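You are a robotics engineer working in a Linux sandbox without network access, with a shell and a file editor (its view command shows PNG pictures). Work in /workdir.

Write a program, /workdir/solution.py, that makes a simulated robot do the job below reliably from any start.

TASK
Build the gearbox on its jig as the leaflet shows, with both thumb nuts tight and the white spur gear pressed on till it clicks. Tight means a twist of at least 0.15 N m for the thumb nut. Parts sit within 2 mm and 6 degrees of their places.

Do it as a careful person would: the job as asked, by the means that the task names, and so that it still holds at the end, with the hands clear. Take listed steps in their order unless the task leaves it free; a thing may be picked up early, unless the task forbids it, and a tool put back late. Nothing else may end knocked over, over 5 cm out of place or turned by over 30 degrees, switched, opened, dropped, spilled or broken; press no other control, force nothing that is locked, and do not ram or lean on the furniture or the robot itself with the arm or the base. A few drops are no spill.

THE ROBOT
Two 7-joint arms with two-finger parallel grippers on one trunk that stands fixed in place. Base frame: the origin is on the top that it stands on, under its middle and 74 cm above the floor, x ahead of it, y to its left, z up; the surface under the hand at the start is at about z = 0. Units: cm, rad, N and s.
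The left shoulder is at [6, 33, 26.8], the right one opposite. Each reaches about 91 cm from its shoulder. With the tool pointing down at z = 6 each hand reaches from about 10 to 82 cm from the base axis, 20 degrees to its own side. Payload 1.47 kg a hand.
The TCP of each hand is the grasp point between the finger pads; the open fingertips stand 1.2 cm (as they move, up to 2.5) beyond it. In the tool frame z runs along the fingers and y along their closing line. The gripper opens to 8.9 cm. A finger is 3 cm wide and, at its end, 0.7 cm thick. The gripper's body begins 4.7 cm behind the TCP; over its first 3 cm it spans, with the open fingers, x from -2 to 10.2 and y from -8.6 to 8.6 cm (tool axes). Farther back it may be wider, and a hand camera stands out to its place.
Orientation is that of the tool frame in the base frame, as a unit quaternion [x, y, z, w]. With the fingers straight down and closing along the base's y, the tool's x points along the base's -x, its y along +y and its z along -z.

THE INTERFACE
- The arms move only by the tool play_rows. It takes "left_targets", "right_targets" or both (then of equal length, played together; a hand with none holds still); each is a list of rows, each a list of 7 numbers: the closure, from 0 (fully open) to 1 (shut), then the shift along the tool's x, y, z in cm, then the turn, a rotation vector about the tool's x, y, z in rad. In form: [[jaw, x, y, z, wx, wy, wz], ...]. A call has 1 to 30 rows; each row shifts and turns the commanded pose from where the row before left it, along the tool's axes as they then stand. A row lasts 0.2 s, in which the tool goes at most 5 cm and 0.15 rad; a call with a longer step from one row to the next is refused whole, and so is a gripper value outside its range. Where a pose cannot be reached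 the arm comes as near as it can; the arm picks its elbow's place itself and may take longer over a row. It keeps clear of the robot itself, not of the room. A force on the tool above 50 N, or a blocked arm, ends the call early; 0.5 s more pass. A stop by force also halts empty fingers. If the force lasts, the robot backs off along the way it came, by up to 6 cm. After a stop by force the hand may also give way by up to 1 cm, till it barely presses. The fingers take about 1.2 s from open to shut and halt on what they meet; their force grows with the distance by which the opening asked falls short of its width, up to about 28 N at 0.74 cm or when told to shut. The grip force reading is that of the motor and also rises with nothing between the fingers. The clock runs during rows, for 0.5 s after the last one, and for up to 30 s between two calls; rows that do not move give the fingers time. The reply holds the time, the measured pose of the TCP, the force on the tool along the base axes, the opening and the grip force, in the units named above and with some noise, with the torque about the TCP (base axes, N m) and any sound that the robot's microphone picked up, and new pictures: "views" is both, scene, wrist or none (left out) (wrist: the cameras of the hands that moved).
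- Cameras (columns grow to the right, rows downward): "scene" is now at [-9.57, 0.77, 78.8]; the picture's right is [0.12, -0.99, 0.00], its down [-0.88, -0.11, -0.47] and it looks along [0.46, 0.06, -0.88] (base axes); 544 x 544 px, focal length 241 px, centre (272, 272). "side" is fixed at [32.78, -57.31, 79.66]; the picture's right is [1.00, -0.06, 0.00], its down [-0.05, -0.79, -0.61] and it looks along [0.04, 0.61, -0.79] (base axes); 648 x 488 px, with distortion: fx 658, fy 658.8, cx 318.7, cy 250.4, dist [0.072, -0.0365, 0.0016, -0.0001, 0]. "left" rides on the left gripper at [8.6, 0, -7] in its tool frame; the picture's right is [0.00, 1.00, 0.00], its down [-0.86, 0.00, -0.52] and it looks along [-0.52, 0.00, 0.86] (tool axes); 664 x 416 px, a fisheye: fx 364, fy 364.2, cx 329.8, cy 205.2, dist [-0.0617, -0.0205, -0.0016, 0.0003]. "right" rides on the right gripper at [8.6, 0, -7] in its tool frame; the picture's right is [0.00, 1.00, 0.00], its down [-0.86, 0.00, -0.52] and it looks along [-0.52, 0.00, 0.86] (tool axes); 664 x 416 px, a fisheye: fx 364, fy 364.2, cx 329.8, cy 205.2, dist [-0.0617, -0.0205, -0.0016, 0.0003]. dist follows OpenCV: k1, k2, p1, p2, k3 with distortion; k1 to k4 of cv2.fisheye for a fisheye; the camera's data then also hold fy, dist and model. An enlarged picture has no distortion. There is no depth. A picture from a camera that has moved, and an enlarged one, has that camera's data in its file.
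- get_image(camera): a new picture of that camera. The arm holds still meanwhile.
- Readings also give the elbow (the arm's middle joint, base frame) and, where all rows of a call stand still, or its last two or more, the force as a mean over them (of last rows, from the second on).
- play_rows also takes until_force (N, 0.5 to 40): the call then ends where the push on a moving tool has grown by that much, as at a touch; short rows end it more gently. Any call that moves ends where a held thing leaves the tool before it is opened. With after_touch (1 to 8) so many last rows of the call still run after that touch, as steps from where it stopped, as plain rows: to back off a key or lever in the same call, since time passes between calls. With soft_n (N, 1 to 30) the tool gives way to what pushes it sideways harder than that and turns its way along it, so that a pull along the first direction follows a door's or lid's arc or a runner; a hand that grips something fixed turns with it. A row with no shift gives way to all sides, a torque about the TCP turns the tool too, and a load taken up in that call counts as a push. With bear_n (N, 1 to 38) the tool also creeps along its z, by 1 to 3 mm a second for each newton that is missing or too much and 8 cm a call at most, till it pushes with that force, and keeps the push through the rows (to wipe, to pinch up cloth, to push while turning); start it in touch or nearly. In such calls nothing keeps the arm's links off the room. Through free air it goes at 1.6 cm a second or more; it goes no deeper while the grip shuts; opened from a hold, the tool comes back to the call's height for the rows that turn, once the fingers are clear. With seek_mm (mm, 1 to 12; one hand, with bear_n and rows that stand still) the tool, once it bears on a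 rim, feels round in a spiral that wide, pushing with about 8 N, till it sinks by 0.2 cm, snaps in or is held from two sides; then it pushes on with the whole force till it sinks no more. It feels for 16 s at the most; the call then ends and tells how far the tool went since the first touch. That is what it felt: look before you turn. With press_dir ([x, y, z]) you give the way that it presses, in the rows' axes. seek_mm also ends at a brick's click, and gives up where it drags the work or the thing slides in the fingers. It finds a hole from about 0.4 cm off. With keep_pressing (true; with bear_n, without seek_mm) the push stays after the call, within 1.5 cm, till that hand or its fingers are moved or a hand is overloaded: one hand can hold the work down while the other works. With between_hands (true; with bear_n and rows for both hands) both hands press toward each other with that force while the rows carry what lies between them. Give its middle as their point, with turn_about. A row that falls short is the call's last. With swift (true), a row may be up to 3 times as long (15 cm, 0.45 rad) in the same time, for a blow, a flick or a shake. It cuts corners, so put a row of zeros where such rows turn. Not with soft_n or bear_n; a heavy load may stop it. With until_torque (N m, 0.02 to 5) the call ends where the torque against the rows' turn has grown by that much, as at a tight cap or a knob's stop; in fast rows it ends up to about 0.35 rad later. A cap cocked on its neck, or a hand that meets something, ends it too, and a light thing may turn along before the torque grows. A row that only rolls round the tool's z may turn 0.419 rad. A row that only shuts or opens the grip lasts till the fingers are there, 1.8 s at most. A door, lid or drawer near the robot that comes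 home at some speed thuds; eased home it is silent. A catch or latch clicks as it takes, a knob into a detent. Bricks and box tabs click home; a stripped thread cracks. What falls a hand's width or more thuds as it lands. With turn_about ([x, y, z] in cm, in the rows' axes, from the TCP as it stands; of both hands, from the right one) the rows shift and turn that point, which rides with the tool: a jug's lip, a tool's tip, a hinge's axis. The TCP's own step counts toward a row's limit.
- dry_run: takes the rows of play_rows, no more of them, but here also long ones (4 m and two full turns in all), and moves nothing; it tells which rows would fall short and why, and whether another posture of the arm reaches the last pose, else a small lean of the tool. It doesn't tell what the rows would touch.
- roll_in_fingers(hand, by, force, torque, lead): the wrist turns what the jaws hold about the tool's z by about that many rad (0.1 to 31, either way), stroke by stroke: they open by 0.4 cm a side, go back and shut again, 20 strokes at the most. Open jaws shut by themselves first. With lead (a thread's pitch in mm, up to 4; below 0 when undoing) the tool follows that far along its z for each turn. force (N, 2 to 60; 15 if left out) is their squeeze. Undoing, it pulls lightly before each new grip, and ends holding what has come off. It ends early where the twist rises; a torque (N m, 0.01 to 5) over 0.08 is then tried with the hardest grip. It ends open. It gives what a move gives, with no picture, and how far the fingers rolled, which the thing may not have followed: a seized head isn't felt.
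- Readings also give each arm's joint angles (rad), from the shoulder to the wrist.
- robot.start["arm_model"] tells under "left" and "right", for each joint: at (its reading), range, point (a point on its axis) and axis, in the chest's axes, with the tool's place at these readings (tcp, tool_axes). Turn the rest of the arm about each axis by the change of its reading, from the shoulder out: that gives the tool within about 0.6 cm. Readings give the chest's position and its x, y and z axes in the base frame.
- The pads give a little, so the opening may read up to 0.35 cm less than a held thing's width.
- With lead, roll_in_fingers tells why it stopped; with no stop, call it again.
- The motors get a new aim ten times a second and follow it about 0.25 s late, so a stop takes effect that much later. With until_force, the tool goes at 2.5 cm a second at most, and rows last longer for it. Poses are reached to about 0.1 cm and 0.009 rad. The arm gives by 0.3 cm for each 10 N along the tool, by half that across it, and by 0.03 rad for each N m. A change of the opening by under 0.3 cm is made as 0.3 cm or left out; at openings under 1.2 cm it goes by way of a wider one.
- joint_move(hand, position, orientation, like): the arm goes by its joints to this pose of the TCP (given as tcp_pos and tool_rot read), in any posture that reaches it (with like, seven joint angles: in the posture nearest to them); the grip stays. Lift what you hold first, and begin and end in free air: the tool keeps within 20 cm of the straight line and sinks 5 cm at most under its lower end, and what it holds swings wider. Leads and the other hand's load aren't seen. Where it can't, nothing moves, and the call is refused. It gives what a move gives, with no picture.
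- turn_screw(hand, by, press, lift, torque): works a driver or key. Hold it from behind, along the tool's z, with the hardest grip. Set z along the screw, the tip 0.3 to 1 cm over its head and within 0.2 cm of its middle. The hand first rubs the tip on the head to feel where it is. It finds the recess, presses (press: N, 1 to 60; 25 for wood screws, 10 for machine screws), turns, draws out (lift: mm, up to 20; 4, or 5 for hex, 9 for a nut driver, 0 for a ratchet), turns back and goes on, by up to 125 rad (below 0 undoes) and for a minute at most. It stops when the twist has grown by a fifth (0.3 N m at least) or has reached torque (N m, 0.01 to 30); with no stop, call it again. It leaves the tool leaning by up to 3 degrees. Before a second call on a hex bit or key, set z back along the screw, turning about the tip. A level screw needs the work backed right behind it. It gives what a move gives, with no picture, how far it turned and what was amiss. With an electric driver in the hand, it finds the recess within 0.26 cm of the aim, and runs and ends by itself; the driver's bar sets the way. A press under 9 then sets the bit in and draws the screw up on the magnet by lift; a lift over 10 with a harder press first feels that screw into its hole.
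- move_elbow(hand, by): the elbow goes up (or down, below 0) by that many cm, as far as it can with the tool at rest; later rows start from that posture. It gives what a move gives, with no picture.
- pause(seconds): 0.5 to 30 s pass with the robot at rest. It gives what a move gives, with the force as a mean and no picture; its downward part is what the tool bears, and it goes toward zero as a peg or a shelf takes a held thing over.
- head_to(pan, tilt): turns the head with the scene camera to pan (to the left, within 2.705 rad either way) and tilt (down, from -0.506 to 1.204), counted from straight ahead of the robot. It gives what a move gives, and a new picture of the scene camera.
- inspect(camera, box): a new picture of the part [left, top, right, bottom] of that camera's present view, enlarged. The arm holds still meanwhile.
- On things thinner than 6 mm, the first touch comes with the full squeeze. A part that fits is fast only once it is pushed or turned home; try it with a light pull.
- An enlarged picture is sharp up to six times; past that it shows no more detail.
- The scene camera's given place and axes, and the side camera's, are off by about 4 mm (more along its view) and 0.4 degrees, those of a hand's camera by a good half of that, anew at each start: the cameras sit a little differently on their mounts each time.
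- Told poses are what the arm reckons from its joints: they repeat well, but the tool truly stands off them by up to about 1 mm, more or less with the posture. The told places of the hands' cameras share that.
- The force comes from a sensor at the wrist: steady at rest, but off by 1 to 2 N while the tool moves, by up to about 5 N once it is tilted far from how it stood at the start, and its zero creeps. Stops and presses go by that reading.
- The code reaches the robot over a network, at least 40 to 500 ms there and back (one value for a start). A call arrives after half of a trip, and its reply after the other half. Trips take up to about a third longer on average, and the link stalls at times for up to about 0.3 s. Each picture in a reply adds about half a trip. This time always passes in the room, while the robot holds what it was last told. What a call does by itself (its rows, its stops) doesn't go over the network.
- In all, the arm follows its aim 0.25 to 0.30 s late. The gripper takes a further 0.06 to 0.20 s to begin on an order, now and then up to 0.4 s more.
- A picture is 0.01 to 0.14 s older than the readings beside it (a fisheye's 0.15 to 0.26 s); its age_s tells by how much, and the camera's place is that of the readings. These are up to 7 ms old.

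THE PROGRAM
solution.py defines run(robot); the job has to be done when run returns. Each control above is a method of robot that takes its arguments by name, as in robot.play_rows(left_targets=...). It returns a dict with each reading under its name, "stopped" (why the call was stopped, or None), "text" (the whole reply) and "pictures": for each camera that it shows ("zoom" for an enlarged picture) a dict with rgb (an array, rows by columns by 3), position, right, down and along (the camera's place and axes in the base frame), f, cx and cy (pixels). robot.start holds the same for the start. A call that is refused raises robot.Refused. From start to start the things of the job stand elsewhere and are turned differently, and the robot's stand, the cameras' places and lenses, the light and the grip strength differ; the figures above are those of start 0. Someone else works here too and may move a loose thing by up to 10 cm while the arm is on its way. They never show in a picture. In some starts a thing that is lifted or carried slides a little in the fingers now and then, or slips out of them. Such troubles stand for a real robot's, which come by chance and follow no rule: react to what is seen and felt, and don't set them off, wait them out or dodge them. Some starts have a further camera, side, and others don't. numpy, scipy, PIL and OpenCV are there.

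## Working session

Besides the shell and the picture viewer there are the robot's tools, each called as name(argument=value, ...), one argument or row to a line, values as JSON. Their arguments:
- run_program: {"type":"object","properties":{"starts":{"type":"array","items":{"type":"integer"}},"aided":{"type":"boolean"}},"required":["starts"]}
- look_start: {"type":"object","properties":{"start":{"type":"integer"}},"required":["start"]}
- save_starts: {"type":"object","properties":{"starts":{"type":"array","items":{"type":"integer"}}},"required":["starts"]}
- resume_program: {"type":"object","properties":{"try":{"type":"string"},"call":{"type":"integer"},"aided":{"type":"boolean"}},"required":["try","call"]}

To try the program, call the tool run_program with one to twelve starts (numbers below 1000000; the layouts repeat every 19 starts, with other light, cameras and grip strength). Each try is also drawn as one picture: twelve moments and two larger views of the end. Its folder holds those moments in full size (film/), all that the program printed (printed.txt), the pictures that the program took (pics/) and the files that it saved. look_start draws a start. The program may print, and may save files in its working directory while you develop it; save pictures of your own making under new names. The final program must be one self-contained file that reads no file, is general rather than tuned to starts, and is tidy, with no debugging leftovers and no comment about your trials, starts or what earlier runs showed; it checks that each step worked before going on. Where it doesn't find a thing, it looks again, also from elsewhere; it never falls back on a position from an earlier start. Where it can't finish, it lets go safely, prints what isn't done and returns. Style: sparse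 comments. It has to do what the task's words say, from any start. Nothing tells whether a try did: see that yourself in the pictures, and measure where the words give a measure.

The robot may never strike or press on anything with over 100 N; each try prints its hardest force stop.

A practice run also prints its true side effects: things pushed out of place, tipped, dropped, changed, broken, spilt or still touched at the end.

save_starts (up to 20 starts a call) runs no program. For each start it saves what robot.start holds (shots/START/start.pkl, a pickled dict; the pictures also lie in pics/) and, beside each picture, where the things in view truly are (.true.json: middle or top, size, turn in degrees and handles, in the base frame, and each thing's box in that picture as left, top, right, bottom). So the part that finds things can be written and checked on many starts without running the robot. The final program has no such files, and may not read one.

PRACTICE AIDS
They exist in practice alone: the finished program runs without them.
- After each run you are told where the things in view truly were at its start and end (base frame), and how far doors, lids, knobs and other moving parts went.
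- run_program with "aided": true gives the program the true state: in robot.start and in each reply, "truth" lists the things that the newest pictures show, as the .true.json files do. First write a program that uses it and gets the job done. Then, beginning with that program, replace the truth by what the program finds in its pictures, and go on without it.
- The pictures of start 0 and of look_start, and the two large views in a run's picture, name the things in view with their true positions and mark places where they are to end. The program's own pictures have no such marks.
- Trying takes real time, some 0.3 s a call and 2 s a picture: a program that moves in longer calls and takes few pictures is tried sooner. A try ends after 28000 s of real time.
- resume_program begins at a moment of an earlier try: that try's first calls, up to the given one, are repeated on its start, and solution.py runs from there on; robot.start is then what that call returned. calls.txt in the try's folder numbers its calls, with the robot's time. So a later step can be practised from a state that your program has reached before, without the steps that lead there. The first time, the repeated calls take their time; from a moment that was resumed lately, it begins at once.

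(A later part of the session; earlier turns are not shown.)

```bash
cd /workdir && cat src/i_job*
```

```text
# ---------------------------------------------------------------- the job

STEPS = ([(BEARING, y, 2.4) for y in POCKETS]
         + [(OUTPUT, POCKETS[0], 2.5), (IDLER, POCKETS[1], 2.5), (INPUT, POCKETS[2], 2.5), (PLATE, 0.0, 5.4)]
         + [(BEARING, y, 5.8) for y in POCKETS] + [(NUT, y, 6.3) for y in POSTS] + [(SPUR, POCKETS[2], 6.6)])
NUT_TORQUE, NUT_LEAD = 0.2, 1.0
# The score from which a part counts as seen on its seat, and from how high up it can still be brought home.
SEATED = {BEARING: 0.45, OUTPUT: 0.4, IDLER: 0.4, INPUT: 0.4, PLATE: 0.45, NUT: 0.4, SPUR: 0.4}
NEARLY_HOME = {BEARING: 0.55, OUTPUT: 0.25, IDLER: 0.25, INPUT: 0.25, PLATE: 0.25, NUT: 1.1, SPUR: 1.0}


def describe(step):
    kind, y, z = step
    place = dict(zip(POCKETS + POSTS, ('output', 'idler', 'input', 'right', 'left')))[y]
    return '%s %s bearing' % ('lower' if z < 4 else 'upper', place) if kind is BEARING else (place + ' ') * (kind is NUT) + kind.name


def likely_depth(seen, taken, height, ray):
    """A shift along the line of sight: a held part tends to stay where it was taken, or else to slide down."""
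    slid = seen.p + height * seen.axis - taken.p - height * taken.axis
    plain = norm(np.cross(slid, ray))
    trust = (np.array([0.04, 0.04, 0.06]) + plain * np.array([0.5, 0.5, 2])) ** -2
    return -ray * (trust @ (slid * ray)) / (trust @ ray ** 2 + (0.3 if seen.kind is INPUT else 0.12) ** -2)


class Job:
    def __init__(self, robot):
        self.robot, self.bench = robot, Bench()
        self.arms = [Arm(robot, side, self.bench) for side in ('left', 'right')]
        self.arms[0].other, self.arms[1].other = self.arms[::-1]
        self.arm = self.last_view = self.begun = None
        self.scene_error = np.zeros(3)
        self.failed, self.awkward = [], []

    # ---- getting to know the bench

    def stow(self):
        """Lifts both arms out of the way without their going any farther out than they are."""
        middles, radii = (np.concatenate(v) for v in zip(*(a.kin.body(q, a.hand()) for a in self.arms for q in (a.q, a.parked))))
        ends = (middles + radii[:, None]).max(0) + 1.4
        self.bench.room = [wall(ends * Y, -Y), wall(ends * X, -X), block([80, 0, 0], [55, 200, min(a.p[2] for a in self.arms) - 3.5])]
        for arm in sorted(self.arms, key=lambda a: -abs(a.p[1])):
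            arm.park()
            arm.stowed = True

    def scene(self, box=None):
        reply = self.robot.get_image(camera='scene') if box is None else self.robot.inspect(camera='scene', box=box)
        view = View(next(iter(reply['pictures'].values())))
        view.eye += self.scene_error
        middles, radii = (np.concatenate(v) for v in zip(*(a.balls() for a in self.arms)))
        view.blockers = middles, radii - 0.5
        return view

    def find_jig(self):
        for pan in (None, 0.0, 0.6, -0.6):
            if pan is not None:
                self.robot.head_to(pan=pan, tilt=1.1)
            wide = self.scene()
            found = scout(JIG, overhead([wide], [0, -70], [75, 70], 4), MAST)
            if found and found[0].score > 0.62:
                jig = found[0].shifted(found[0].p[2] / (found[0].middle - wide.eye)[2] * (wide.eye - found[0].middle))
                self.bench.set_out(jig)
                self.find_leaflets(wide)
                return
        raise Trouble('the jig was not found')

    def find_leaflets(self, wide):
        """The gearbox's leaflet stands behind the jig, and that of the next job to its right."""
        self.bench.leaflets = []
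        for y in (0, -64):
            start = Thing(LEAFLET, self.bench.jig.p * [1, 1, 0] + [22, y, 0])
            leaflet = climb(start, [wide], [3, 7, 0, 0, 0, 0.08], [2.5, 2.5, 2, 1.5, 1.2, 1, 0.8, 0.6, 0.5, 0.5], tries=400)
            self.bench.leaflets += [leaflet.shifted(-X)] if leaflet.score > 0.4 else [start.shifted([-5, s, 0]) for s in (-10, 10)]

    def use(self, arm):
        """Makes an arm the working one. The first time, it learns its camera's place by turning it over the jig."""
        arm.other.park()
        self.arm = arm
        if arm.jig is not None:
            return arm
        jig, bench = self.bench.jig, self.bench
        arm.grip(FULL_OPENING)
        options = [(0.3 * k, jig.p + (12 + 4 * k) * Z + 3 * k * unit((jig.p - arm.kin.shoulder) * [1, 1, 0]), facing(a), ())
                   for k in range(3) for a in np.arange(8) * PI / 4]
        q = arm.choose(options, arm.hand())[1]
        if q is None:
            raise Trouble('the %s arm cannot get over the jig' % arm.side)
        views = []
        for roll in np.array([-2.3, -0.77, 0.77, 2.3]) * (1 if arm.q[6] < 0 else -1):
            turned = np.r_[q[:6], roll]
            if arm.clearance(turned[None], arm.hand(), bench.solids())[0] > 0:
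                arm.travel(turned)
                views.append(arm.look(jig.p + 2.9 * Z, 9.5))
        ways = [refine(jig.shifted(0, a * Z), views, NOTHING, [0.5, 0.5, 0, 0, 0, 0.03]) for a in (0, PI)]
        jig = settle(max(ways, key=lambda t: t.score), views, [1, 1, 0, 0.003, 0.003, 0.1],
                     reaches=(0.4, 0.25, 0.15, 0.1, 0.07, 0.05, 0.04, 0.04), calibrate=arm)
        if jig.score < 0.25:
            raise Trouble('the %s camera does not make out the jig' % arm.side)
        arm.jig = jig
        if arm.other.jig is None:
            bench.jig = jig
        return arm

    def survey(self, any_way_up=True):
        """Looks the whole work area over with the head camera, in enlarged pieces."""
        bench = self.bench
        for arm in self.arms:
            arm.park()
        wide = self.scene()
        self.find_leaflets(wide)
        low, high = bench.spots.min(0), bench.spots.max(0)
        size, views = (high - low) / 3, [wide]
        for i, j in np.ndindex(3, 3):
            corners = low + size * (np.array([[0, 0, 0], [0, 1, 0], [1, 0, 0], [1, 1, 0]]) + [i, j, 0])
            uv = wide.project(corners)
            box = np.r_[np.clip(uv.min(0) - 3, 0, wide.size - 40), np.clip(uv.max(0) + 3, 40, wide.size)]
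            views.append(self.scene([int(b) for b in box]))
        seen = refine(bench.jig, [overhead(views, bench.jig.p - 16, bench.jig.p + 16, 16)], NOTHING, [0.5, 0.5, 0, 0, 0, 0])
        if not bench.built:
            self.scene_error += bench.jig.p - seen.p
            for view in views:
                view.eye += bench.jig.p - seen.p
        bench.unseen[:] = True
        bench.absorb(overhead(views, low, high, 16), any_way_up)

    def by_nearness(self, point):
        return sorted(self.arms, key=lambda a: abs(norm((a.kin.shoulder - point)[:2]) - 40) + 12 * (a is not self.arm))

    def visit(self, point, reach, arms=None, unlike=()):
        """Brings a hand camera to where it sees a place. False if neither can get there."""
        for arm in arms or self.by_nearness(point):
            if arm.vantage(point, reach, unlike)[1] is not None:
                self.use(arm).travel(arm.vantage(point, reach, unlike)[1])
                return True
        return False

    def glance(self, point, any_way_up=True):
        if self.visit(point, 29):
            self.bench.absorb(overhead([self.arm.look(point, 15)], point - 17, point + 17, 16), any_way_up)

    def sweep(self, kinds, any_way_up=True):
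        """Looks with the hand cameras where the head camera did not see, as long as one of the kinds is missing."""
        bench = self.bench
        while bench.unseen.any() and set(kinds) & set(bench.missing()):
            spots = bench.spots[bench.unseen]
            likely = np.exp(-norm(spots - bench.jig.p) / 15)
            point = spots[((norm(spots[:, None] - spots) < 9) @ likely).argmax()]
            self.glance(point, any_way_up)
            bench.unseen &= norm(bench.spots - point) > 4.5

    def find(self, kind):
        """A lead to a loose part, looked for ever more thoroughly."""
        bench = self.bench

        def uncover():
            for spur in bench.leads[SPUR][:kind is not SPUR]:
                self.set_aside(spur)
                self.survey()

        def everywhere():
            bench.unseen[:] = True
            self.sweep([kind])

        for search in (None, self.survey, lambda: self.sweep([kind]), uncover, everywhere):
            if search:
                search()
            leads = [t for t in bench.leads[kind] if t.score > SURELY[kind]]
            if leads:
                return max(leads, key=lambda t: min(t.score, SURELY[kind] + 0.25) - 0.002 * norm(t.p - bench.jig.p))
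            if search == self.survey and kind not in (NUT, BEARING):
                for lead in bench.leads[kind][:2]:
                    thing = self.examine(lead)
                    if thing:
                        return thing
        for lead in bench.leads[kind][:6]:
            thing = self.examine(lead)
            if thing:
                return thing
        raise Trouble('no loose %s was found' % kind.name)

    def examine(self, lead, arms=None, tries=2):
        """The part as a hand camera finds it near a lead, or None."""
        bench, kind = self.bench, lead.kind
        eyes = []
        while len(eyes) < tries and self.visit(lead.middle, 19 if kind.round else 23, arms, eyes):
            view = self.arm.look(lead.middle, kind.size + 2.3)
            eyes.append(view.eye)
            thing = locate(lead, view, 2.2, (0, bench.support(lead.middle, 3)), bench.cover())
            if thing.score > CLOSE[kind] and bench.plausible(thing):
                bench.forget(lead)
                self.last_view = view
                return bench.remember(thing)
            if thing.score < CLOSE[kind] - 0.15:
                break
        bench.forget(lead)
        if lead.score < SURELY[kind] + 0.1:
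            bench.mistaken.append(lead)
        return None

    # ---- taking parts

    def seat(self, arm, step):
        kind, y, z = step
        jig = arm.jig or self.bench.jig
        return Thing(kind, jig.p + jig.R @ [0, y, z], jig.R)

    def best_grasp(self, thing, step, seen_from=None):
        """The arm to take a part with, its posture above it and the grasp."""
        best = np.inf, None, None, None
        for arm in self.by_nearness(thing.middle):
            extra = 0.4 * (arm is not self.arm) + 0.2 * (arm.jig is None)
            if extra + 0.8 < best[0]:
                seat = step and self.seat(arm, step)
                cost, q, grasp = plan_grasp(arm, thing, seat, self.failed, seen_from)
                if q is not None and grasp.direct:
                    cost += 0.5 * min(plan_seating(arm, thing.relative(grasp.p, grasp.R), 0, seat, q, thing)[0], 8)
                if cost + extra < best[0]:
                    best = cost + extra, arm, q, grasp
        return best[1:]

    def take(self, lead, step):
        """Picks up the part at a lead and lifts it into free air."""
        bench, kind = self.bench, lead.kind
        thing = self.examine(lead, [a for a in self.best_grasp(lead, step)[:1] if a])
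        if thing is None:
            self.glance(lead.middle)
            raise Trouble('the %s is not where it was' % kind.name)
        for other in bench.over(thing, -0.1) if step else ():
            if other.middle[2] > thing.middle[2]:
                self.set_aside(other)
                return self.take(thing, step)
        views = [self.last_view]
        for _ in range(3):
            arm, q, grasp = self.best_grasp(thing, step, views[0].eye if len(views) == 1 else None)
            if arm is None:
                for other in sorted(bench.parts(thing), key=lambda t: norm(t.middle - thing.middle))[:step is not None]:
                    if distance(thing.middle, other.solids()) < kind.size + 3:
                        self.set_aside(other)
                        return self.take(thing, step)
                thing.score = SURELY[kind] + 0.01
                if any(norm(place - thing.middle) < 1.5 for place in self.awkward):
                    self.drag(thing)
                self.awkward.append(thing.middle)
                raise Trouble('the %s could not be grasped where it lay' % kind.name)
            self.use(arm).grip(grasp.opening)
            arm.travel(q)
            views.append(arm.look(thing.middle, kind.size + 1.5))
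            seen = sharpen(thing, [views[0], views[-1]], bench.cover()).levelled()
            if seen.score < CLOSE[kind] - 0.08:
                raise Trouble('the %s is no longer there' % kind.name)
            for level in (0, BOARD_SHOULDERS) if kind is BEARING and abs(seen.axis[2]) > 0.999 else ():
                ray, off = seen.middle - views[-1].eye, level + kind.middle[2] - seen.middle[2]
                seen = seen.shifted(0.6 * off * ray / ray[2] * (abs(off) < 0.3))
            swing = rot(np.cross(thing.axis, seen.axis)) if kind.round else seen.R @ thing.R.T
            grasp = grasp.moved(seen.middle + swing @ (grasp.p - thing.middle), swing @ grasp.R)
            bench.forget(thing)
            thing = bench.remember(seen)
            if norm(rotvec(swing)) < 0.25 and grasp.room(kind, bench.clutter(thing.middle, kind.size + 14, thing)) > -0.05:
                return self.close_on(arm, thing, grasp)
        raise Trouble('no steady view of the %s' % kind.name)

    def close_on(self, arm, thing, grasp):
        kind, high, high_R = thing.kind, arm.aim.copy(), arm.aim_R.copy()
        radius, height, _ = HOLDS[kind][grasp.hold]
        rows = arm.rows_to([(grasp.near, 0.5), (grasp.p - 2.4 * grasp.R[:, 2], 0.5), (grasp.p, 0.15)], grasp.R)
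        arm.play(rows, until_force=4.5)
        if norm(arm.p - grasp.p) < (0.15 if arm.reply['stopped'] else 0.35):
            arm.grip(0)
            if abs(arm.opening - 2 * radius + 0.1) < 0.3:
                arm.held = arm.taken = centred(thing.relative(arm.p, arm.R), height)
                arm.hold = grasp.hold
                self.bench.forget(thing)
                out = thing.axis if tilt_of(thing.axis) < 0.8 and kind is INPUT else Z
                if not arm.play(arm.rows_to([(arm.aim + out, 0.2), (grasp.exit + out - Z, 0.5)], arm.aim_R), until_force=12)['stopped']:
                    arm.rise()
                    return arm
                arm.line(grasp.p, step=0.3, until_force=5)
                arm.held = None
            arm.grip(grasp.opening)
        self.failed.append(grasp)
        arm.line(grasp.near, step=1)
        arm.line(high, high_R)
        self.glance(thing.middle)
        raise Trouble('the grasp of the %s failed' % kind.name)

    def drag(self, thing):
        """Draws a part out of a tight place with the fingertips on its top."""
        for arm in self.by_nearness(thing.middle):
            _, q, option = plan_drag(arm, thing)
            if q is not None:
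                (end, R), (start, _) = option[3]
                self.use(arm).grip(0)
                arm.travel(q)
                arm.play(arm.rows_to([(end + 0.6 * Z, 0.5), (start + 0.6 * Z, 0.3), (start - 0.4 * Z, 0.1)], R), until_force=4)
                if norm(arm.p - start) < 0.5:
                    arm.push(5, arm.still(4) + arm.rows_to([(arm.aim + end - start, 0.25)], R))
                arm.line(end + 0.6 * Z, step=0.5)
                arm.rise()
                return self.glance(thing.middle + end - start)

    def check_hold(self, arm, half=None):
        """Sees how the part sits in the fingers. Returns the picture."""
        thing = arm.held.carried(arm.p, arm.R)
        view = arm.look(thing.middle, half or thing.kind.size + 1)
        for wide in (1, 3):
            spread = np.array([0.15 * wide, 0.02, 0.15 * wide, 0.02, 0.08 * wide, 0.02])
            seen = refine(thing, [view], NOTHING, spread, arm.R)
            seen = rated(settle(seen, [view], spread * 1.5, NOTHING, arm.R), view, NOTHING)
            if seen.score > 0.55:
                break
        if seen.score > 0.35:
            ray = frame(seen.middle - view.eye, arm.R[:, 0])
            seen = seen.shifted(likely_depth(seen, arm.taken.carried(arm.p, arm.R), HOLDS[seen.kind][arm.hold][1], ray[:, 2]))
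            arm.held = settle(seen, [view], [0.1, 0.03, 0, 0.03, 0.1, 0.03], NOTHING, ray, (0.06, 0.05, 0.04)).relative(arm.p, arm.R)
        return view

    def put_down(self, arm):
        """Sets the held part on a bare place, as nearly upright as the grasp allows."""
        self.check_hold(arm)
        held, hand = arm.held, arm.hand()
        _, p, R = settings(held, arm.hold) or (0, (held.kind.depth(arm.R @ held.R) * Z - arm.R @ held.middle), arm.R)
        turns = rot(np.arange(12)[:, None] * PI / 6 * Z)
        options = []
        for n, spot in enumerate(self.bench.free_spots(arm.p)):
            clutter = self.bench.clutter(spot, 25)
            for low, axes in zip(spot + turns @ p, turns @ R):
                if spare(hand, low + 0.5 * Z, axes, clutter) > 0.3:
                    options.append((0.1 * n, above(arm, hand, low, axes), axes, [(low, axes)]))
        _, q, option = arm.choose(options, hand)
        if q is None:
            raise Trouble('no place to put the %s down' % held.kind.name)
        arm.travel(q)
        low, R = option[3][0]
        arm.play(arm.rows_to([(low + 1.2 * Z, 0.5), (low - 0.4 * Z, 0.1)], R), until_force=3)
        self.bench.remember(held.carried(arm.p, arm.R))
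        arm.release()
        arm.line(arm.aim - 2.5 * R[:, 2], step=0.7)
        arm.rise()

    def set_aside(self, lead):
        self.put_down(self.take(lead, None))

    # ---- putting parts in

    def assembly(self, arm, view):
        """Fits the gearbox as built so far to a picture, to make up for how the arm stands."""
        parts = [Thing(JIG, np.zeros(3))] + [Thing(kind, [0, y, z]) for kind, y, z in STEPS[:len(self.bench.built)]]
        edges = [np.c_[t.kind.edges[:, :3] + t.p, t.kind.edges[:, 3:]] for t in parts if t.kind in (JIG, PLATE, BEARING)]
        whole = Thing(Kind('gearbox', [t.solids() for t in parts], edges, [JIG.paint], []), arm.jig.p, arm.jig.R)
        cover = solids_of([arm.held.carried(arm.p, arm.R)] if arm.held else [])
        seen = settle(whole, [view], [0.06, 0.06, 0.02, 0, 0, 0.003], cover, reaches=(0.12, 0.08, 0.05))
        return Thing(JIG, seen.p, seen.R) if seen.score > 0.3 else arm.jig

    def line_up(self, arm, step):
        """The tool pose that puts the held part on its seat, from a picture of both."""
        kind, y, z = step
        view = self.check_hold(arm, kind.size + (2.5 if kind.round else 0.5))
        jig = self.assembly(arm, view)
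        now = arm.R @ arm.held.R
        if kind.round:
            R = frame(jig.axis, now[:, 0]) @ arm.held.R.T
        else:
            R = frame(jig.axis, jig.R[:, 0] * np.sign(now[:, 0] @ jig.R[:, 0])) @ arm.held.R.T
        return jig.p + jig.R @ [0, y, z] - R @ arm.held.p, R

    def insert(self, arm, step):
        """Brings the held part down on its seat. False if it cannot go in the way it is held."""
        kind, y, z = step
        clear = max(ENTRY[kind], (7.7 if y > 0 else 6.7) - z if kind is BEARING and z > 4 else 0)
        self.check_hold(arm)
        _, q, option = plan_seating(arm, arm.held, arm.hold, self.seat(arm, step), slack=0.14)
        if q is None:
            return False
        arm.travel(q)
        high, (p, R) = option[1], option[3][0]
        if high[2] > p[2] + clear + 1.5:
            arm.line(p + (clear + 1.2) * Z, R, step=0.5, until_force=5)
        for offset in 0.12 * np.array([[0, 0], [0, 0], [1, 0], [-1, 0], [2, 0], [-2, 0], [0, 1], [0, -1]]):
            p, R = self.line_up(arm, step)
            p = p + frame(Z, R[:, 0])[:, :2] @ offset
            if (spare(hand_balls(arm.opening), p + (LET_GO[kind] + 0.17) * Z, R, self.bench.solids()) < 0
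                    or kind is SPUR and tilt_of(-R[:, 2]) > 0.2):
                break
            if kind in (IDLER, INPUT):
                p = self.mesh(arm, p, R)
            else:
                arm.line(p + (clear + 0.6) * Z, R, step=0.4, until_force=5)
                arm.line(p - 0.15 * Z, R, step=0.1, until_force=3.5)
            enough = p[2] + LET_GO[kind] + 0.22
            if arm.p[2] > enough:
                arm.jiggle(arm.held, 0.12 if kind.round else 0.01)
            if arm.p[2] < enough:
                return True
            arm.line(p + (clear + 1.2) * Z, R, step=0.4)
        arm.line(high, step=1)
        return False

    def mesh(self, arm, p, R):
        """Sets a gear on its bearing just beside its neighbour, and slides it into mesh. Returns the seating as felt."""
        foot, turned = p + R @ arm.held.p, rot(-0.25 * Z) @ R
        ray = foot - arm.camera(p, R)[0]
        beside = foot + 0.4 * arm.jig.R[:, 1] + 0.6 * Z - turned @ arm.held.p
        arm.line(beside + 0.9 * Z, turned, step=0.4, until_force=5)
        if arm.line(beside - 0.5 * Z, turned, step=0.08, until_force=3)['stopped'] and abs(arm.p[2] - beside[2]) < 0.45:
            p = p + 0.8 * (arm.p[2] - beside[2]) * ray / ray[2]
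        arm.push(2.5, arm.rows_to([(np.r_[p[:2], arm.aim[2]], 0.04)], R) + arm.still(10))
        return p

    def hover(self, arm, step, height, opening, turn=0.0):
        """Brings the empty hand over a seat, fingers down. Returns where its tips will be at some height above that."""
        seat, hand = self.seat(arm, step).p, hand_balls(opening)
        up = (fingertip(min(opening, 2)) + height) * Z
        arm.grip(opening)
        arm.rise()
        poses = [[(seat + up, facing(a + t)) for t in (0, turn, 0, -turn)] for a in np.arange(12) * PI / 6]
        clutter = self.bench.clutter(seat, 16, margin=0.4)
        options = [(0, above(arm, hand, *then[0]), then[0][1], then) for then in poses
                   if spare(hand, seat + up + 0.2 * Z, then[0][1], clutter) > 0]
        q = arm.choose(options, hand)[1]
        if q is None:
            raise Trouble('no room for the hand')
        arm.travel(q)
        jig = self.assembly(arm, arm.look(seat, 6))
        return jig.p + jig.R @ [0, *step[1:]] + up

    def press_bearing(self, arm, step):
        """Pushes a released bearing home with the fingertips, one each side of its bore."""
        top = self.seat(arm, step).p + (BEARING.height + fingertip(1.2)) * Z
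        arm.line(arm.aim + 1.5 * Z, step=0.7)
        arm.line(top + 1.0 * Z, frame(-Z, arm.R[:, 0]), step=0.5, until_force=5)
        arm.grip(1.25)
        arm.line(top - 0.3 * Z, step=0.1, until_force=5)
        if arm.p[2] > top[2] + 0.12:
            arm.bear(14)
        return arm.p[2] < top[2] + 0.14

    def press_spur(self, arm):
        for force in (20, 28, 36):
            if any(word in arm.bear(force)['text'].partition('heard')[2] for word in ('snap', 'click')):
                return True
        return False

    def tighten(self, arm, step, height):
        """Runs a nut that stands so high above its seat down its stud, and tightens it."""
        if arm.line(self.hover(arm, step, height + 0.25, 3.0, 0.8), step=0.25, until_force=4.5)['stopped']:
            return False
        for _ in range(6):
            reply = arm.roll(25, NUT_TORQUE, NUT_LEAD)
            if reply['stopped']:
                return 'torque asked' in reply['stopped']
        return False

    def height_on_seat(self, arm, step, heights=(0.0,)):
        """How far above its seat the camera finds a part, if it sits straight there."""
        kind, y, z = step
        view = arm.look(self.seat(arm, step).middle, kind.size + (2.5 if kind.round else 0.5))
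        jig = self.assembly(arm, view)
        seat, cover = Thing(kind, jig.p + jig.R @ [0, y, z], jig.R), solids_of([jig] + self.bench.built)
        found = [refine(seat.shifted(up * Z), [view], cover, [0.05, 0.05, 0.1] + [0.04 if kind.round else 0.01] * 3) for up in heights]
        found = [rated(settle(t, [view], [0.04, 0.04, 0.3, 0.1, 0.1, 0.1], cover), view, cover) for t in found]
        seen = max(found, key=lambda t: t.score).relative(seat.p, seat.R)
        return seen.p[2] if seen.score > SEATED[kind] and norm(seen.p[:2]) < 0.25 and tilt_of(seen.axis) < 0.1 else np.inf

    def mount(self, step):
        kind, lead = step[0], None
        for other in in_the_way(self.bench, self.seat(self.arm, step))[:2]:
            if other.kind is kind:
                lead = other
            elif other in self.bench.loose():
                self.set_aside(other)
        arm = self.take(lead or self.find(kind), step)
        self.begun = step
        if not self.insert(arm, step):
            self.put_down(arm)
            raise Trouble('the %s had to be set down' % kind.name)
        done = kind is not SPUR or self.press_spur(arm)
        arm.release()
        if kind is BEARING:
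            done = self.press_bearing(arm, step)
        if kind is NUT:
            done = self.tighten(arm, step, LET_GO[NUT])
        self.confirm(arm, step, done)

    def confirm(self, arm, step, done):
        arm.line(arm.aim + 1.5 * Z, step=0.5)
        arm.rise(12.5 - arm.aim[2] + 3 * (step[2] > 4))
        if not (done and self.height_on_seat(arm, step) < 0.25):
            raise Trouble('the %s is not in its place' % step[0].name)
        self.bench.built.append(self.seat(arm, step))

    def make_good(self, step):
        """Brings home a part that an earlier attempt left on its seat. False if none sits straight there."""
        kind, seat = step[0], self.seat(self.arm, step)
        if not self.visit(seat.middle, 19 if kind.round else 23):
            return False
        arm, done = self.arm, True
        height = self.height_on_seat(arm, step, (0, 0.4, 0.8))
        if height > NEARLY_HOME[kind]:
            self.examine(Thing(kind, seat.p, seat.R, EXAMINED), tries=1)
            return False
        self.bench.leads[kind] = [t for t in self.bench.leads[kind] if norm(t.middle - seat.middle) > 1.9]
        if kind is BEARING:
            self.hover(arm, step, BEARING.height, 1.25)
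            done = self.press_bearing(arm, step)
        if kind is NUT:
            done = self.tighten(arm, step, max(height, 0))
        if kind is SPUR:
            arm.line(self.hover(arm, step, 0.6, 2.3) - 0.2 * Z, step=0.15, until_force=4.5)
            self.press_spur(arm)
        self.confirm(arm, step, done)
        return True

    def recover(self, trouble):
        """Empties the working hand, brings it into free air and looks for what it has lost."""
        for arm in [self.arm] * 4 if self.arm else ():
            try:
                if isinstance(trouble, Lost):
                    arm.held = None
                arm.rise()
                if arm.held is not None:
                    self.put_down(arm)
                if isinstance(trouble, Lost):
                    self.glance(trouble.thing.middle * [1, 1, 0])
                    if trouble.thing.kind in self.bench.missing():
                        self.survey()
                return
            except (Trouble, self.robot.Refused) as again:
                trouble = again

    def build(self):
        self.stow()
        self.find_jig()
        self.use(self.by_nearness(self.bench.jig.p)[0])
        self.survey(any_way_up=False)
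        self.sweep([PLATE, BEARING], any_way_up=False)
        for step in STEPS:
            for attempt in range(9):
                try:
                    if not (self.begun is step and attempt % 4 and self.make_good(step)):
                        self.mount(step)
                    break
                except (Trouble, self.robot.Refused) as trouble:
                    print('%s: %s' % (describe(step), trouble))
                    self.recover(trouble)
            else:
                raise Trouble('gave up on the ' + describe(step))


def run(robot):
    job = Job(robot)
    try:
        job.build()
    except (Trouble, robot.Refused) as trouble:
        print('Stopped: %s. Not done: %s.' % (trouble, ', '.join(describe(s) for s in STEPS[len(job.bench.built):])))
        job.recover(trouble)
    try:
        for arm in job.arms:
            arm.park()
    except (Trouble, robot.Refused) as trouble:
        print('The arms stay where they are: %s.' % trouble)
```

```bash
cd /workdir && cat src/f_arm* src/g_bench*
```

```text
# ---------------------------------------------------------------- moving an arm

FULL_OPENING = 8.88
CAMERA_PLACE = np.array([8.58, 0, -7.0])
CAMERA_AXES = frame(np.array([-0.517, 0, 0.856]), Y)
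TRAVEL_HEIGHT = 6.8
JOINT_WEIGHT = np.array([1, 1.2, 0.7, 0.8, 0.5, 0.5, 0.25])


class Lost(Trouble):
    """The held part has left the fingers."""

    def __init__(self, thing):
        super().__init__('the %s slipped out' % thing.kind.name)
        self.thing = thing


def centred(held, height):
    """A part in the tool frame, once the fingers have closed on it at some height on its axis."""
    R = frame(held.axis * [1, 0, 1], held.R[:, 0] if held.kind.round else held.R[:, 0] * Y)
    return Thing(held.kind, (held.p + height * held.axis) * [1, 0, 1] - height * R[:, 2], R)


class Arm:
    def __init__(self, robot, side, world):
        self.robot, self.side, self.world = robot, side, world
        self.kin = Kinematics(robot.start['arm_model'][side], np.array(robot.start['chest position']))
        self.lens = robot.start['pictures'][side]
        self.mount = np.zeros(6)
        self.jig = self.held = self.taken = self.hold = None
        self.stowed = False
        self.refused = []
        self.random = np.random.default_rng(1)
        self.read(robot.start)
        self.jaw = float(np.clip(1 - self.opening / FULL_OPENING, 0, 1))
        self.resync()
        self.parked = np.array([0, -0.9, 0, 1.45, 0, 2.0, 0])
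        owner = np.r_[self.kin.owner, [7] * len(hand_balls(0))]
        self.pairs = np.nonzero((owner[:, None] + 4 <= owner) & (owner[:, None] < 4) | (owner[:, None] == 4) & (owner == 7))

    def read(self, reply):
        self.reply = reply
        self.p = np.array(reply[self.side + '_tcp_pos'])
        self.R = Rotation.from_quat(reply[self.side + '_tool_rot']).as_matrix()
        self.q = np.array(reply[self.side + '_joint angles'])
        self.force = np.array(reply[self.side + '_contact_force'])
        self.opening = reply[self.side + '_grip_width']

    def resync(self):
        self.aim, self.aim_R = self.p.copy(), self.R.copy()

    def hand(self, opening=None):
        balls = hand_balls(self.opening if opening is None else opening)
        return balls if self.held is None else np.r_[balls, self.held.balls()]

    def balls(self):
        return self.kin.body(self.q, self.hand())

    def kept_clear(self):
        """The balls that the other arm must avoid. Only one arm works at a time; the other one is parked first."""
        return self.kin.body(self.parked if self.stowed else self.q, hand_balls(FULL_OPENING))

    def clearance(self, Q, hand, solids, hand_too=True):
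        """How much room each posture has to spare. In free air the hand needs more than at work."""
        C, r = self.kin.body(Q, hand)
        links, base = len(self.kin.owner), int((self.kin.owner < 2).sum())
        end = len(r) if hand_too else links
        margin = np.where(np.arange(len(r)) < links, 1.3, np.maximum(1.0, 0.3 * r))
        room = (distance(C[:, base:end], solids) - (r + margin)[base:end]).min(1)
        if hand_too:
            room = np.minimum(room, (C[:, links:, 2] - r[links:]).min(1) - TRAVEL_HEIGHT)
        i, j = self.pairs
        room = np.minimum(room, (norm(C[:, i] - C[:, j]) - r[i] - r[j]).min(1) - 0.3)
        other, ro = self.other.kept_clear()
        other, ro = other[ro > 1.4], ro[ro > 1.4]
        apart = np.sqrt(np.maximum(dot(C, C)[:, base:, None] + dot(other, other) - 2 * C[:, base:] @ other.T, 0))
        return np.minimum(room, (apart - ro - r[base:, None]).min((1, 2)) - (1.8 if hand_too else 1.0))

    def posture(self, p, R, hand, solids, then=(), start=None):
        """The cost and the best posture at a pose in free air, from which the poses in `then` can be reached too."""
        start = self.q if start is None else start
        near, arrives = self.kin.follow(start[None], p, R)
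        Q = np.r_[near[arrives & (near[:, 5] > 0.15)], self.kin.postures(p, R)]
        cost = (0.5 * norm((Q - start) * JOINT_WEIGHT) + 0.2 * Q[:, 2] ** 2 + 0.12 * Q[:, 4] ** 2
                + 3 * np.maximum(0.35 - self.kin.room(Q), 0) + 3 * np.maximum(0.35 - Q[:, 5], 0))
        for q in self.refused:
            cost += 6 * np.exp(-norm(Q - q) ** 2 / 0.3)
        order = np.argsort(cost)
        for some in (order[:12:2], order[12::3]):
            if not len(some):
                continue
            room, low = self.clearance(Q[some], hand, solids), Q[some]
            for pose in then:
                low, arrives = self.kin.follow(low, *pose)
                room = np.minimum(room, np.where(arrives, self.clearance(low, hand, solids, False), -9))
            total = np.where(room > 0, cost[some] + 0.25 * np.maximum(2 - room, 0), np.inf)
            if np.isfinite(total.min()):
                return total.min(), Q[some][total.argmin()]
        return np.inf, None

    def route(self, goal, direct=True):
        """Postures between which the joints can go straight, ending at the goal."""
        hand, solids = self.hand(), self.world.solids()
        least = min(0, *self.clearance(np.array([self.q, goal]), hand, solids)) - 0.1

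        def free(a, b):
            n = int(norm((a - b) * JOINT_WEIGHT) / 0.035) + 3
            return all(self.clearance(Q, hand, solids).min() >= least for Q in (np.linspace(a, b, 6), np.linspace(a, b, n)))

        if direct and free(self.q, goal):
            return [goal]
        ends = []
        for q in (self.q, goal):
            p, R = self.kin.pose(q)
            raised = [self.kin.follow(q[None], p + up * Z, R) for up in (3, 8, 16, 26)]
            ends.append([[q]] + [[q, r[0]] for r, arrives in raised if arrives[0] and free(q, r[0])])
        for n in range(400):
            for tree in ends:
                branch = tree[self.random.integers(len(tree))]
                toward = self.parked if n % 3 == 0 else (self.q + goal) / 2
                q = branch[-1] + self.random.random() * (toward - branch[-1]) + self.random.normal(0, 0.1 + n / 500, 7)
                if n and self.kin.room(q) > 0.1 and free(branch[-1], q):
                    tree.append(branch + [q])
            pairs = [(a, b) for a in ends[0] for b in ends[1] if n == 0 or a is ends[0][-1] or b is ends[1][-1]]
            paths = [a + b[::-1] for a, b in pairs if len(a + b) > 2]
            paths.sort(key=lambda path: norm(np.diff(path, axis=0) * JOINT_WEIGHT).sum())
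            for path in paths[:25 if n == 0 else 2]:
                if all(free(a, b) for a, b in zip(path, path[1:])):
                    return path[1:]
        raise Trouble('no free way for the %s arm' % self.side)

    def hop(self, goal, splits=4):
        """Goes straight by the joints, in shorter moves where a long one won't do. False if the arm does not get there."""
        p, R = self.kin.pose(goal)
        way = self.kin.pose(np.linspace(self.q, goal, 9))[0]
        if (norm(way - np.linspace(way[0], way[-1], 9)).max() < 10 and way[:, 2].min() > min(way[0, 2], p[2]) - 3
                and self.q[1] - goal[1] < 0.35):
            with suppress(self.robot.Refused):
                reply = self.robot.joint_move(hand=self.side, position=p.tolist(), like=goal.tolist(),
                                              orientation=Rotation.from_matrix(R).as_quat().tolist())
                self.aim, self.aim_R = p, R
                self.after(reply)
                if reply['stopped']:
                    raise Trouble('the %s arm was stopped: %s' % (self.side, reply['stopped']))
                return np.abs(self.q - goal).max() < 0.5
        return splits > 0 and self.hop((self.q + goal) / 2, splits - 1) and self.hop(goal, splits - 1)

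    def travel(self, goal):
        if not any(all(self.hop(q) for q in self.route(goal, direct)) for direct in (True, False, False)):
            self.refused.append(goal)
            raise Trouble('the %s arm refuses a posture' % self.side)

    def park(self):
        if norm(self.q - self.parked) > 0.2:
            self.travel(self.parked)

    def after(self, reply):
        self.read(reply)
        if reply['stopped'] or 'out of reach' in reply['text']:
            self.aim = self.p.copy()
            if 'lies on the row' not in reply['text']:
                self.resync()
        if self.held is not None and self.jaw == 1:
            if reply['stopped']:
                self.read(self.robot.pause(seconds=0.6))
            if self.opening < 2 * HOLDS[self.held.kind][self.hold][0] - 0.55:
                raise Lost(self.held.carried(self.p, self.R))

    def rows_to(self, stages, R):
        """Rows that go straight from place to place, each stage at its own pace, and turn to R in the first."""
        rows, at, axes = [], self.aim, self.aim_R
        for p, step in stages:
            turn = rotvec(axes.T @ R)
            n = int(max(norm(p - at) / step, norm(turn) / 0.1)) + 1
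            rows += [[self.jaw, *((p - at) @ axes @ rot(turn * k / n) / n).tolist(), *(turn / n).tolist()] for k in range(n)]
            at, axes = p, R
        return rows

    def play(self, rows, **options):
        for first in range(0, len(rows), 30):
            reply = self.robot.play_rows(**{self.side + '_targets': rows[first:first + 30]}, **options)
            for row in rows[first:first + 30]:
                self.aim, self.aim_R = self.aim + self.aim_R @ row[1:4], self.aim_R @ rot(row[4:])
            self.after(reply)
            if reply['stopped']:
                break
        return reply

    def line(self, p, R=None, step=3.0, **options):
        return self.play(self.rows_to([(p, step)], self.aim_R if R is None else R), **options)

    def rise(self, least=0.0):
        self.line(above(self, self.hand(), self.aim, self.aim_R, least), step=1.5)

    def grip(self, opening):
        jaw = float(np.clip(1 - opening / FULL_OPENING, 0, 1))
        if jaw != self.jaw:
            self.jaw = jaw
            self.play(self.still(1))

    def release(self):
        self.held = None
        self.grip(self.opening + 1.0)

    def bear(self, force):
        """Pushes down for a while, giving way sideways, and eases off again."""
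        reply = self.push(force, self.still(12), soft_n=2)
        self.push(1.5, self.still(6))
        return reply

    def still(self, n):
        return [[self.jaw, 0, 0, 0, 0, 0, 0]] * n

    def push(self, force, rows, **options):
        reply = self.play(rows, bear_n=force, press_dir=(-Z @ self.aim_R).tolist(), **options)
        self.resync()
        return reply

    def jiggle(self, held, angle):
        """Twists a held part to and fro about its axis under a light push."""
        rows = [[self.jaw, 0, 0, 0, *(s * angle / 3 * held.axis).tolist()] for s in [0] * 3 + [1] * 3 + [-1] * 6 + [1] * 3 + [0] * 3]
        self.push(4, rows, soft_n=2, turn_about=held.middle.tolist())

    def roll(self, angle, torque, lead):
        reply = self.robot.roll_in_fingers(hand=self.side, by=angle, force=15, torque=torque, lead=lead)
        self.read(reply)
        self.resync()
        self.jaw = 1 - self.opening / FULL_OPENING
        return reply

    def camera(self, p, R):
        return p + R @ (CAMERA_PLACE + self.mount[:3]), R @ rot(self.mount[3:]) @ CAMERA_AXES

    def look(self, point, half):
        """An enlarged picture round a point, from where the hand is."""
        eye, axes = self.camera(self.p, self.R)
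        v = (point - eye) @ axes + 1e-6
        ring = unit(v) + np.tan(np.arcsin(min(half / norm(v), 0.8))) * heading(np.arange(8) * PI / 4) @ frame(v, X).T
        angle = np.arctan2(norm(ring[:, :2]), ring[:, 2])
        angle *= 1 + sum(k * angle ** (2 * i + 2) for i, k in enumerate(self.lens['dist']))
        uv = self.lens['f'] * angle[:, None] * unit(ring[:, :2]) + [self.lens['cx'], self.lens['cy']]
        size = np.array(self.lens['rgb'].shape[1::-1])
        box = np.r_[np.clip(uv.min(0), 0, size - 60), np.clip(uv.max(0), 60, size)]
        picture = self.robot.inspect(camera=self.side, box=[int(b) for b in box])['pictures']['zoom']
        view = View(picture, self)
        (own, radii), (other, other_radii) = self.balls(), self.other.balls()
        keep = (norm(own - view.eye) > 6) & ((radii > 4.5) | (radii < 1.6)) & (np.arange(len(radii)) < len(self.kin.owner) + len(hand_balls(0)))
        view.blockers = np.r_[own[keep], other], np.r_[radii[keep], other_radii]
        return view

    def choose(self, options, hand, start=None, enough=5):
        """The cheapest of the options (cost, p, R, later poses), as (cost, posture, option)."""
        solids, best = self.world.solids(), (np.inf, None, None)
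        now = self.R if start is None else self.kin.pose(start)[1]
        margin = hand[:, 3] + np.maximum(1.0, 0.3 * hand[:, 3])
        for option in sorted(options, key=lambda o: o[0] + 0.1 * norm(o[2][:, 0] - now[:, 0])):
            extra, p, R, then = option[:4]
            if enough <= 0 or extra > best[0]:
                break
            if (distance(hand[:, :3] @ R.T + p, solids) < margin).any():
                continue
            cost, q = self.posture(p, R, hand, solids, then, start)
            enough -= q is not None
            if cost + extra < best[0]:
                best = (cost + extra, q, option)
        return best

    def vantage(self, point, reach=19.0, unlike=()):
        """A posture from which the camera sees a point, from another side than the places in `unlike`."""
        solids, options = self.world.solids(), []
        blockers = [np.concatenate(v) for v in zip(self.other.kept_clear(), (b[:8] for b in self.balls()))]
        for a in np.arange(24) * PI / 12:
            for lean, slant, far, cost in [(0, 0.55, 1, 0), (0, 0.35, 1.1, 0.15), (0, 0.8, 1.1, 0.3), (0.35, 0.8, 1.15, 0.6),
                                           (-0.4, 0.3, 1.3, 0.6), (0, 0.5, 1.45, 0.7), (0.6, 0.85, 1.5, 1.0), (-0.9, 0.25, 1.6, 1.2)]:
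                eye = point + far * reach * (np.cos(slant) * Z + np.sin(slant) * heading(a))
                R = facing(a) @ rot(-lean * Y)
                cost += sum(3 * max(0, 0.55 - norm(unit(eye - point) - unit(e - point))) for e in unlike)
                sight = point + unit(eye - point) * 4 + np.array([[0, 0, 0], [1.5, 0, 0], [-1.5, 0, 0], [0, 1.5, 0], [0, -1.5, 0]])
                cost += 4 * (hidden(sight, eye, solids) | behind_balls(sight, eye, *blockers)).mean()
                options.append((cost, eye - R @ CAMERA_PLACE, R, ()))
        return self.choose(options, self.hand())


# ---------------------------------------------------------------- what is on the bench

KIT = {BLOCK: 1, BOARD: 1, PLATE: 1, IDLER: 1, OUTPUT: 1, SPUR: 1, BEARING: 6, NUT: 2, INPUT: 1}
# Scores from which a thing counts as possibly and as surely seen from afar, and as seen from close by.
MAYBE = {BLOCK: 1.0, BOARD: 1.0, PLATE: 0.7, IDLER: 0.3, OUTPUT: 0.25, SPUR: 0.6, BEARING: 0.6, NUT: 0.8, INPUT: 0.5}
SURELY = {BLOCK: 0, BOARD: 0, PLATE: 1.0, IDLER: 0.55, OUTPUT: 0.5, SPUR: 0.78, BEARING: 0.95, NUT: 1.05, INPUT: 0.66}
CLOSE = {PLATE: 0.6, IDLER: 0.5, OUTPUT: 0.5, SPUR: 0.56, BEARING: 0.58, NUT: 0.66, INPUT: 0.47}
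EXAMINED = 2.0


def solids_of(things):
    return np.vstack([NOTHING] + [t.solids() for t in things])


class Bench:
    def __init__(self):
        self.room, self.leaflets, self.jig, self.built = [], [], None, []
        self.leads = {kind: [] for kind in KIT}
        self.mistaken = []
        self.spots = self.unseen = None

    def fixed(self):
        return np.vstack([MAST, KEEP_OUT, BENCH, *self.room, solids_of(self.leaflets), solids_of([self.jig] if self.jig else [])])

    def solids(self):
        return np.r_[HEAD, self.fixed(), solids_of(self.built)]

    def cover(self):
        return np.r_[MAST, solids_of([self.jig] + self.built)]

    def plausible(self, thing):
        """Whether a loose part can be where it seems to be."""
        balls = thing.balls()
        return (np.median(distance(balls[:, :3], np.r_[BENCH, self.cover()]) - balls[:, 3]) > -0.3
                and all(t.kind is not thing.kind or norm(t.middle - thing.middle) > 1 for t in self.built))

    def wanted(self, kind):
        return KIT[kind] - sum(t.kind is kind for t in self.built)

    def loose(self):
        return [t for kind, leads in self.leads.items() for t in leads[:self.wanted(kind)]]

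    def parts(self, but=None):
        """The loose parts of the gearbox that were surely seen."""
        return [t for t in self.loose() if t is not but and t.kind in CLOSE and t.score > SURELY[t.kind]]

    def missing(self):
        return [kind for kind, leads in self.leads.items()
                if SURELY[kind] and sum(t.score > SURELY[kind] for t in leads) < self.wanted(kind)]

    def clutter(self, near, reach, but=None, margin=0.0):
        """The solids within reach of a point."""
        solids = np.r_[self.solids(), grown(solids_of(t for t in self.loose() if t is not but), margin)]
        return solids[[distance(near, s[None]) < reach for s in solids]]

    def support(self, near, reach):
        """The highest place at which a thing may lie near a point."""
        tops = [t.solids()[:2, [2, 5]].sum(1).max() for t in [self.jig] + self.built
                if distance(near * [1, 1, 0] + Z, t.solids()) < reach + 5 * (t is not self.jig)]
        return max(tops + [1.5])

    def forget(self, lead):
        self.leads[lead.kind] = [t for t in self.leads[lead.kind] if t is not lead]

    def remember(self, thing):
        """Notes a thing seen from close by, in place of what was guessed of it."""
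        known = thing.levelled().shifted(0)
        known.score = EXAMINED
        self.leads[thing.kind] = [known] + [t for t in self.leads[thing.kind] if norm(t.middle - thing.middle) > 1.9]
        return known

    def set_out(self, jig):
        """Marks out the work area: the jig is screwed to the bench, in a corner of the room."""
        self.jig = jig
        self.room = [wall(jig.p + 57.5 * Y, -Y), wall(jig.p + 44 * X, -X)]
        spots = jig.p * [1, 1, 0] + [[x, y, 0.6] for x in np.arange(-32.0, 37, 2) for y in np.arange(-42.0, 43, 2)]
        self.spots = spots[distance(spots, np.r_[MAST, BASES]) > 0.8]
        self.unseen = np.ones(len(self.spots), bool)

    def rest(self, thing, eye):
        """Slides a thing along the line of sight to where it lies on what is there."""
        below = [self.jig] + self.built + [t for t in self.loose() if not t.kind.round and t.kind is not thing.kind]
        solids, ray = np.r_[BENCH, solids_of(below)], (eye - thing.middle) / (eye - thing.middle)[2]
        low = thing.shifted((thing.kind.depth(thing.R) - thing.middle[2]) * ray)
        balls = low.balls()
        for up in np.arange(0, 7 if thing.kind.round else 1.5, 0.1) if thing.kind not in (BLOCK, BOARD) else ():
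            if (distance(balls[:, :3] + up * ray, solids) - balls[:, 3]).min() > -0.25:
                return low.shifted((up + 0.2 * (up > 0)) * ray)
        return low

    def absorb(self, view, any_way_up):
        """Renews the leads in all that an overhead picture shows."""
        cover = np.r_[MAST, solids_of(self.leaflets)]

        def shown(points):
            u, v = np.clip(view.project(points).astype(int), 0, view.size - 1).T
            return view.sees(points, cover) & view.covered[v, u]

        for kind, old in self.leads.items():
            if not self.wanted(kind):
                self.leads[kind] = []
                continue
            known = [t for t in self.built + self.mistaken if t.kind is kind]
            known += [Thing(PLATE, self.jig.p + 2 * Z + y * Y) for y in (-2, 0, 2) if kind is PLATE]
            new = []
            for upset in (False, True):
                new += [self.rest(t.levelled(), view.eye) for t in scout(kind, view, cover, self.loose(), upset)
                        if t.score > MAYBE[kind] and not any(view.lines_up(t, k, 1.3 if kind.round else 2.5) for k in known)]
                kept = [t for t in old if not shown(t.middle + 0.5 * kind.size * heading(np.arange(6.0))).all()
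                        or t.score == EXAMINED and any(view.lines_up(t, n, 0.5) for n in new)]
                self.leads[kind] = []
                for thing in sorted(kept + new, key=lambda t: -t.score):
                    if not any(view.lines_up(thing, t, 1.5) for t in self.leads[kind]):
                        self.leads[kind].append(thing)
                if not any_way_up or kind not in self.missing():
                    break
        self.unseen &= ~shown(self.spots) & ~hidden(self.spots, np.array([0, self.jig.p[1], 80]), solids_of(self.leaflets))

    def over(self, thing, within):
        """Loose parts that the thing would meet if it were lifted."""
        balls = np.vstack([thing.balls() + [0, 0, up, 0] for up in np.arange(0.5, 6, 0.5)])
        return [t for t in self.parts(thing) if (distance(balls[:, :3], t.solids()) - balls[:, 3]).min() < within]

    def free_spots(self, near):
        """Bare places on the bench, the handiest first."""
        spots = self.spots[~self.unseen & (np.abs(self.spots - self.jig.p) < [20, 26, 9]).all(1)]
        room = distance(spots, np.r_[MAST, BASES, solids_of([self.jig] + self.leaflets + self.loose())])
        cost = 0.04 * norm(spots - near) - np.minimum(room, 7) + 0.4 * np.maximum(14 - distance(spots, np.r_[MAST, BASES]), 0)
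        return spots[np.argsort(cost)[:12]] * [1, 1, 0]
```

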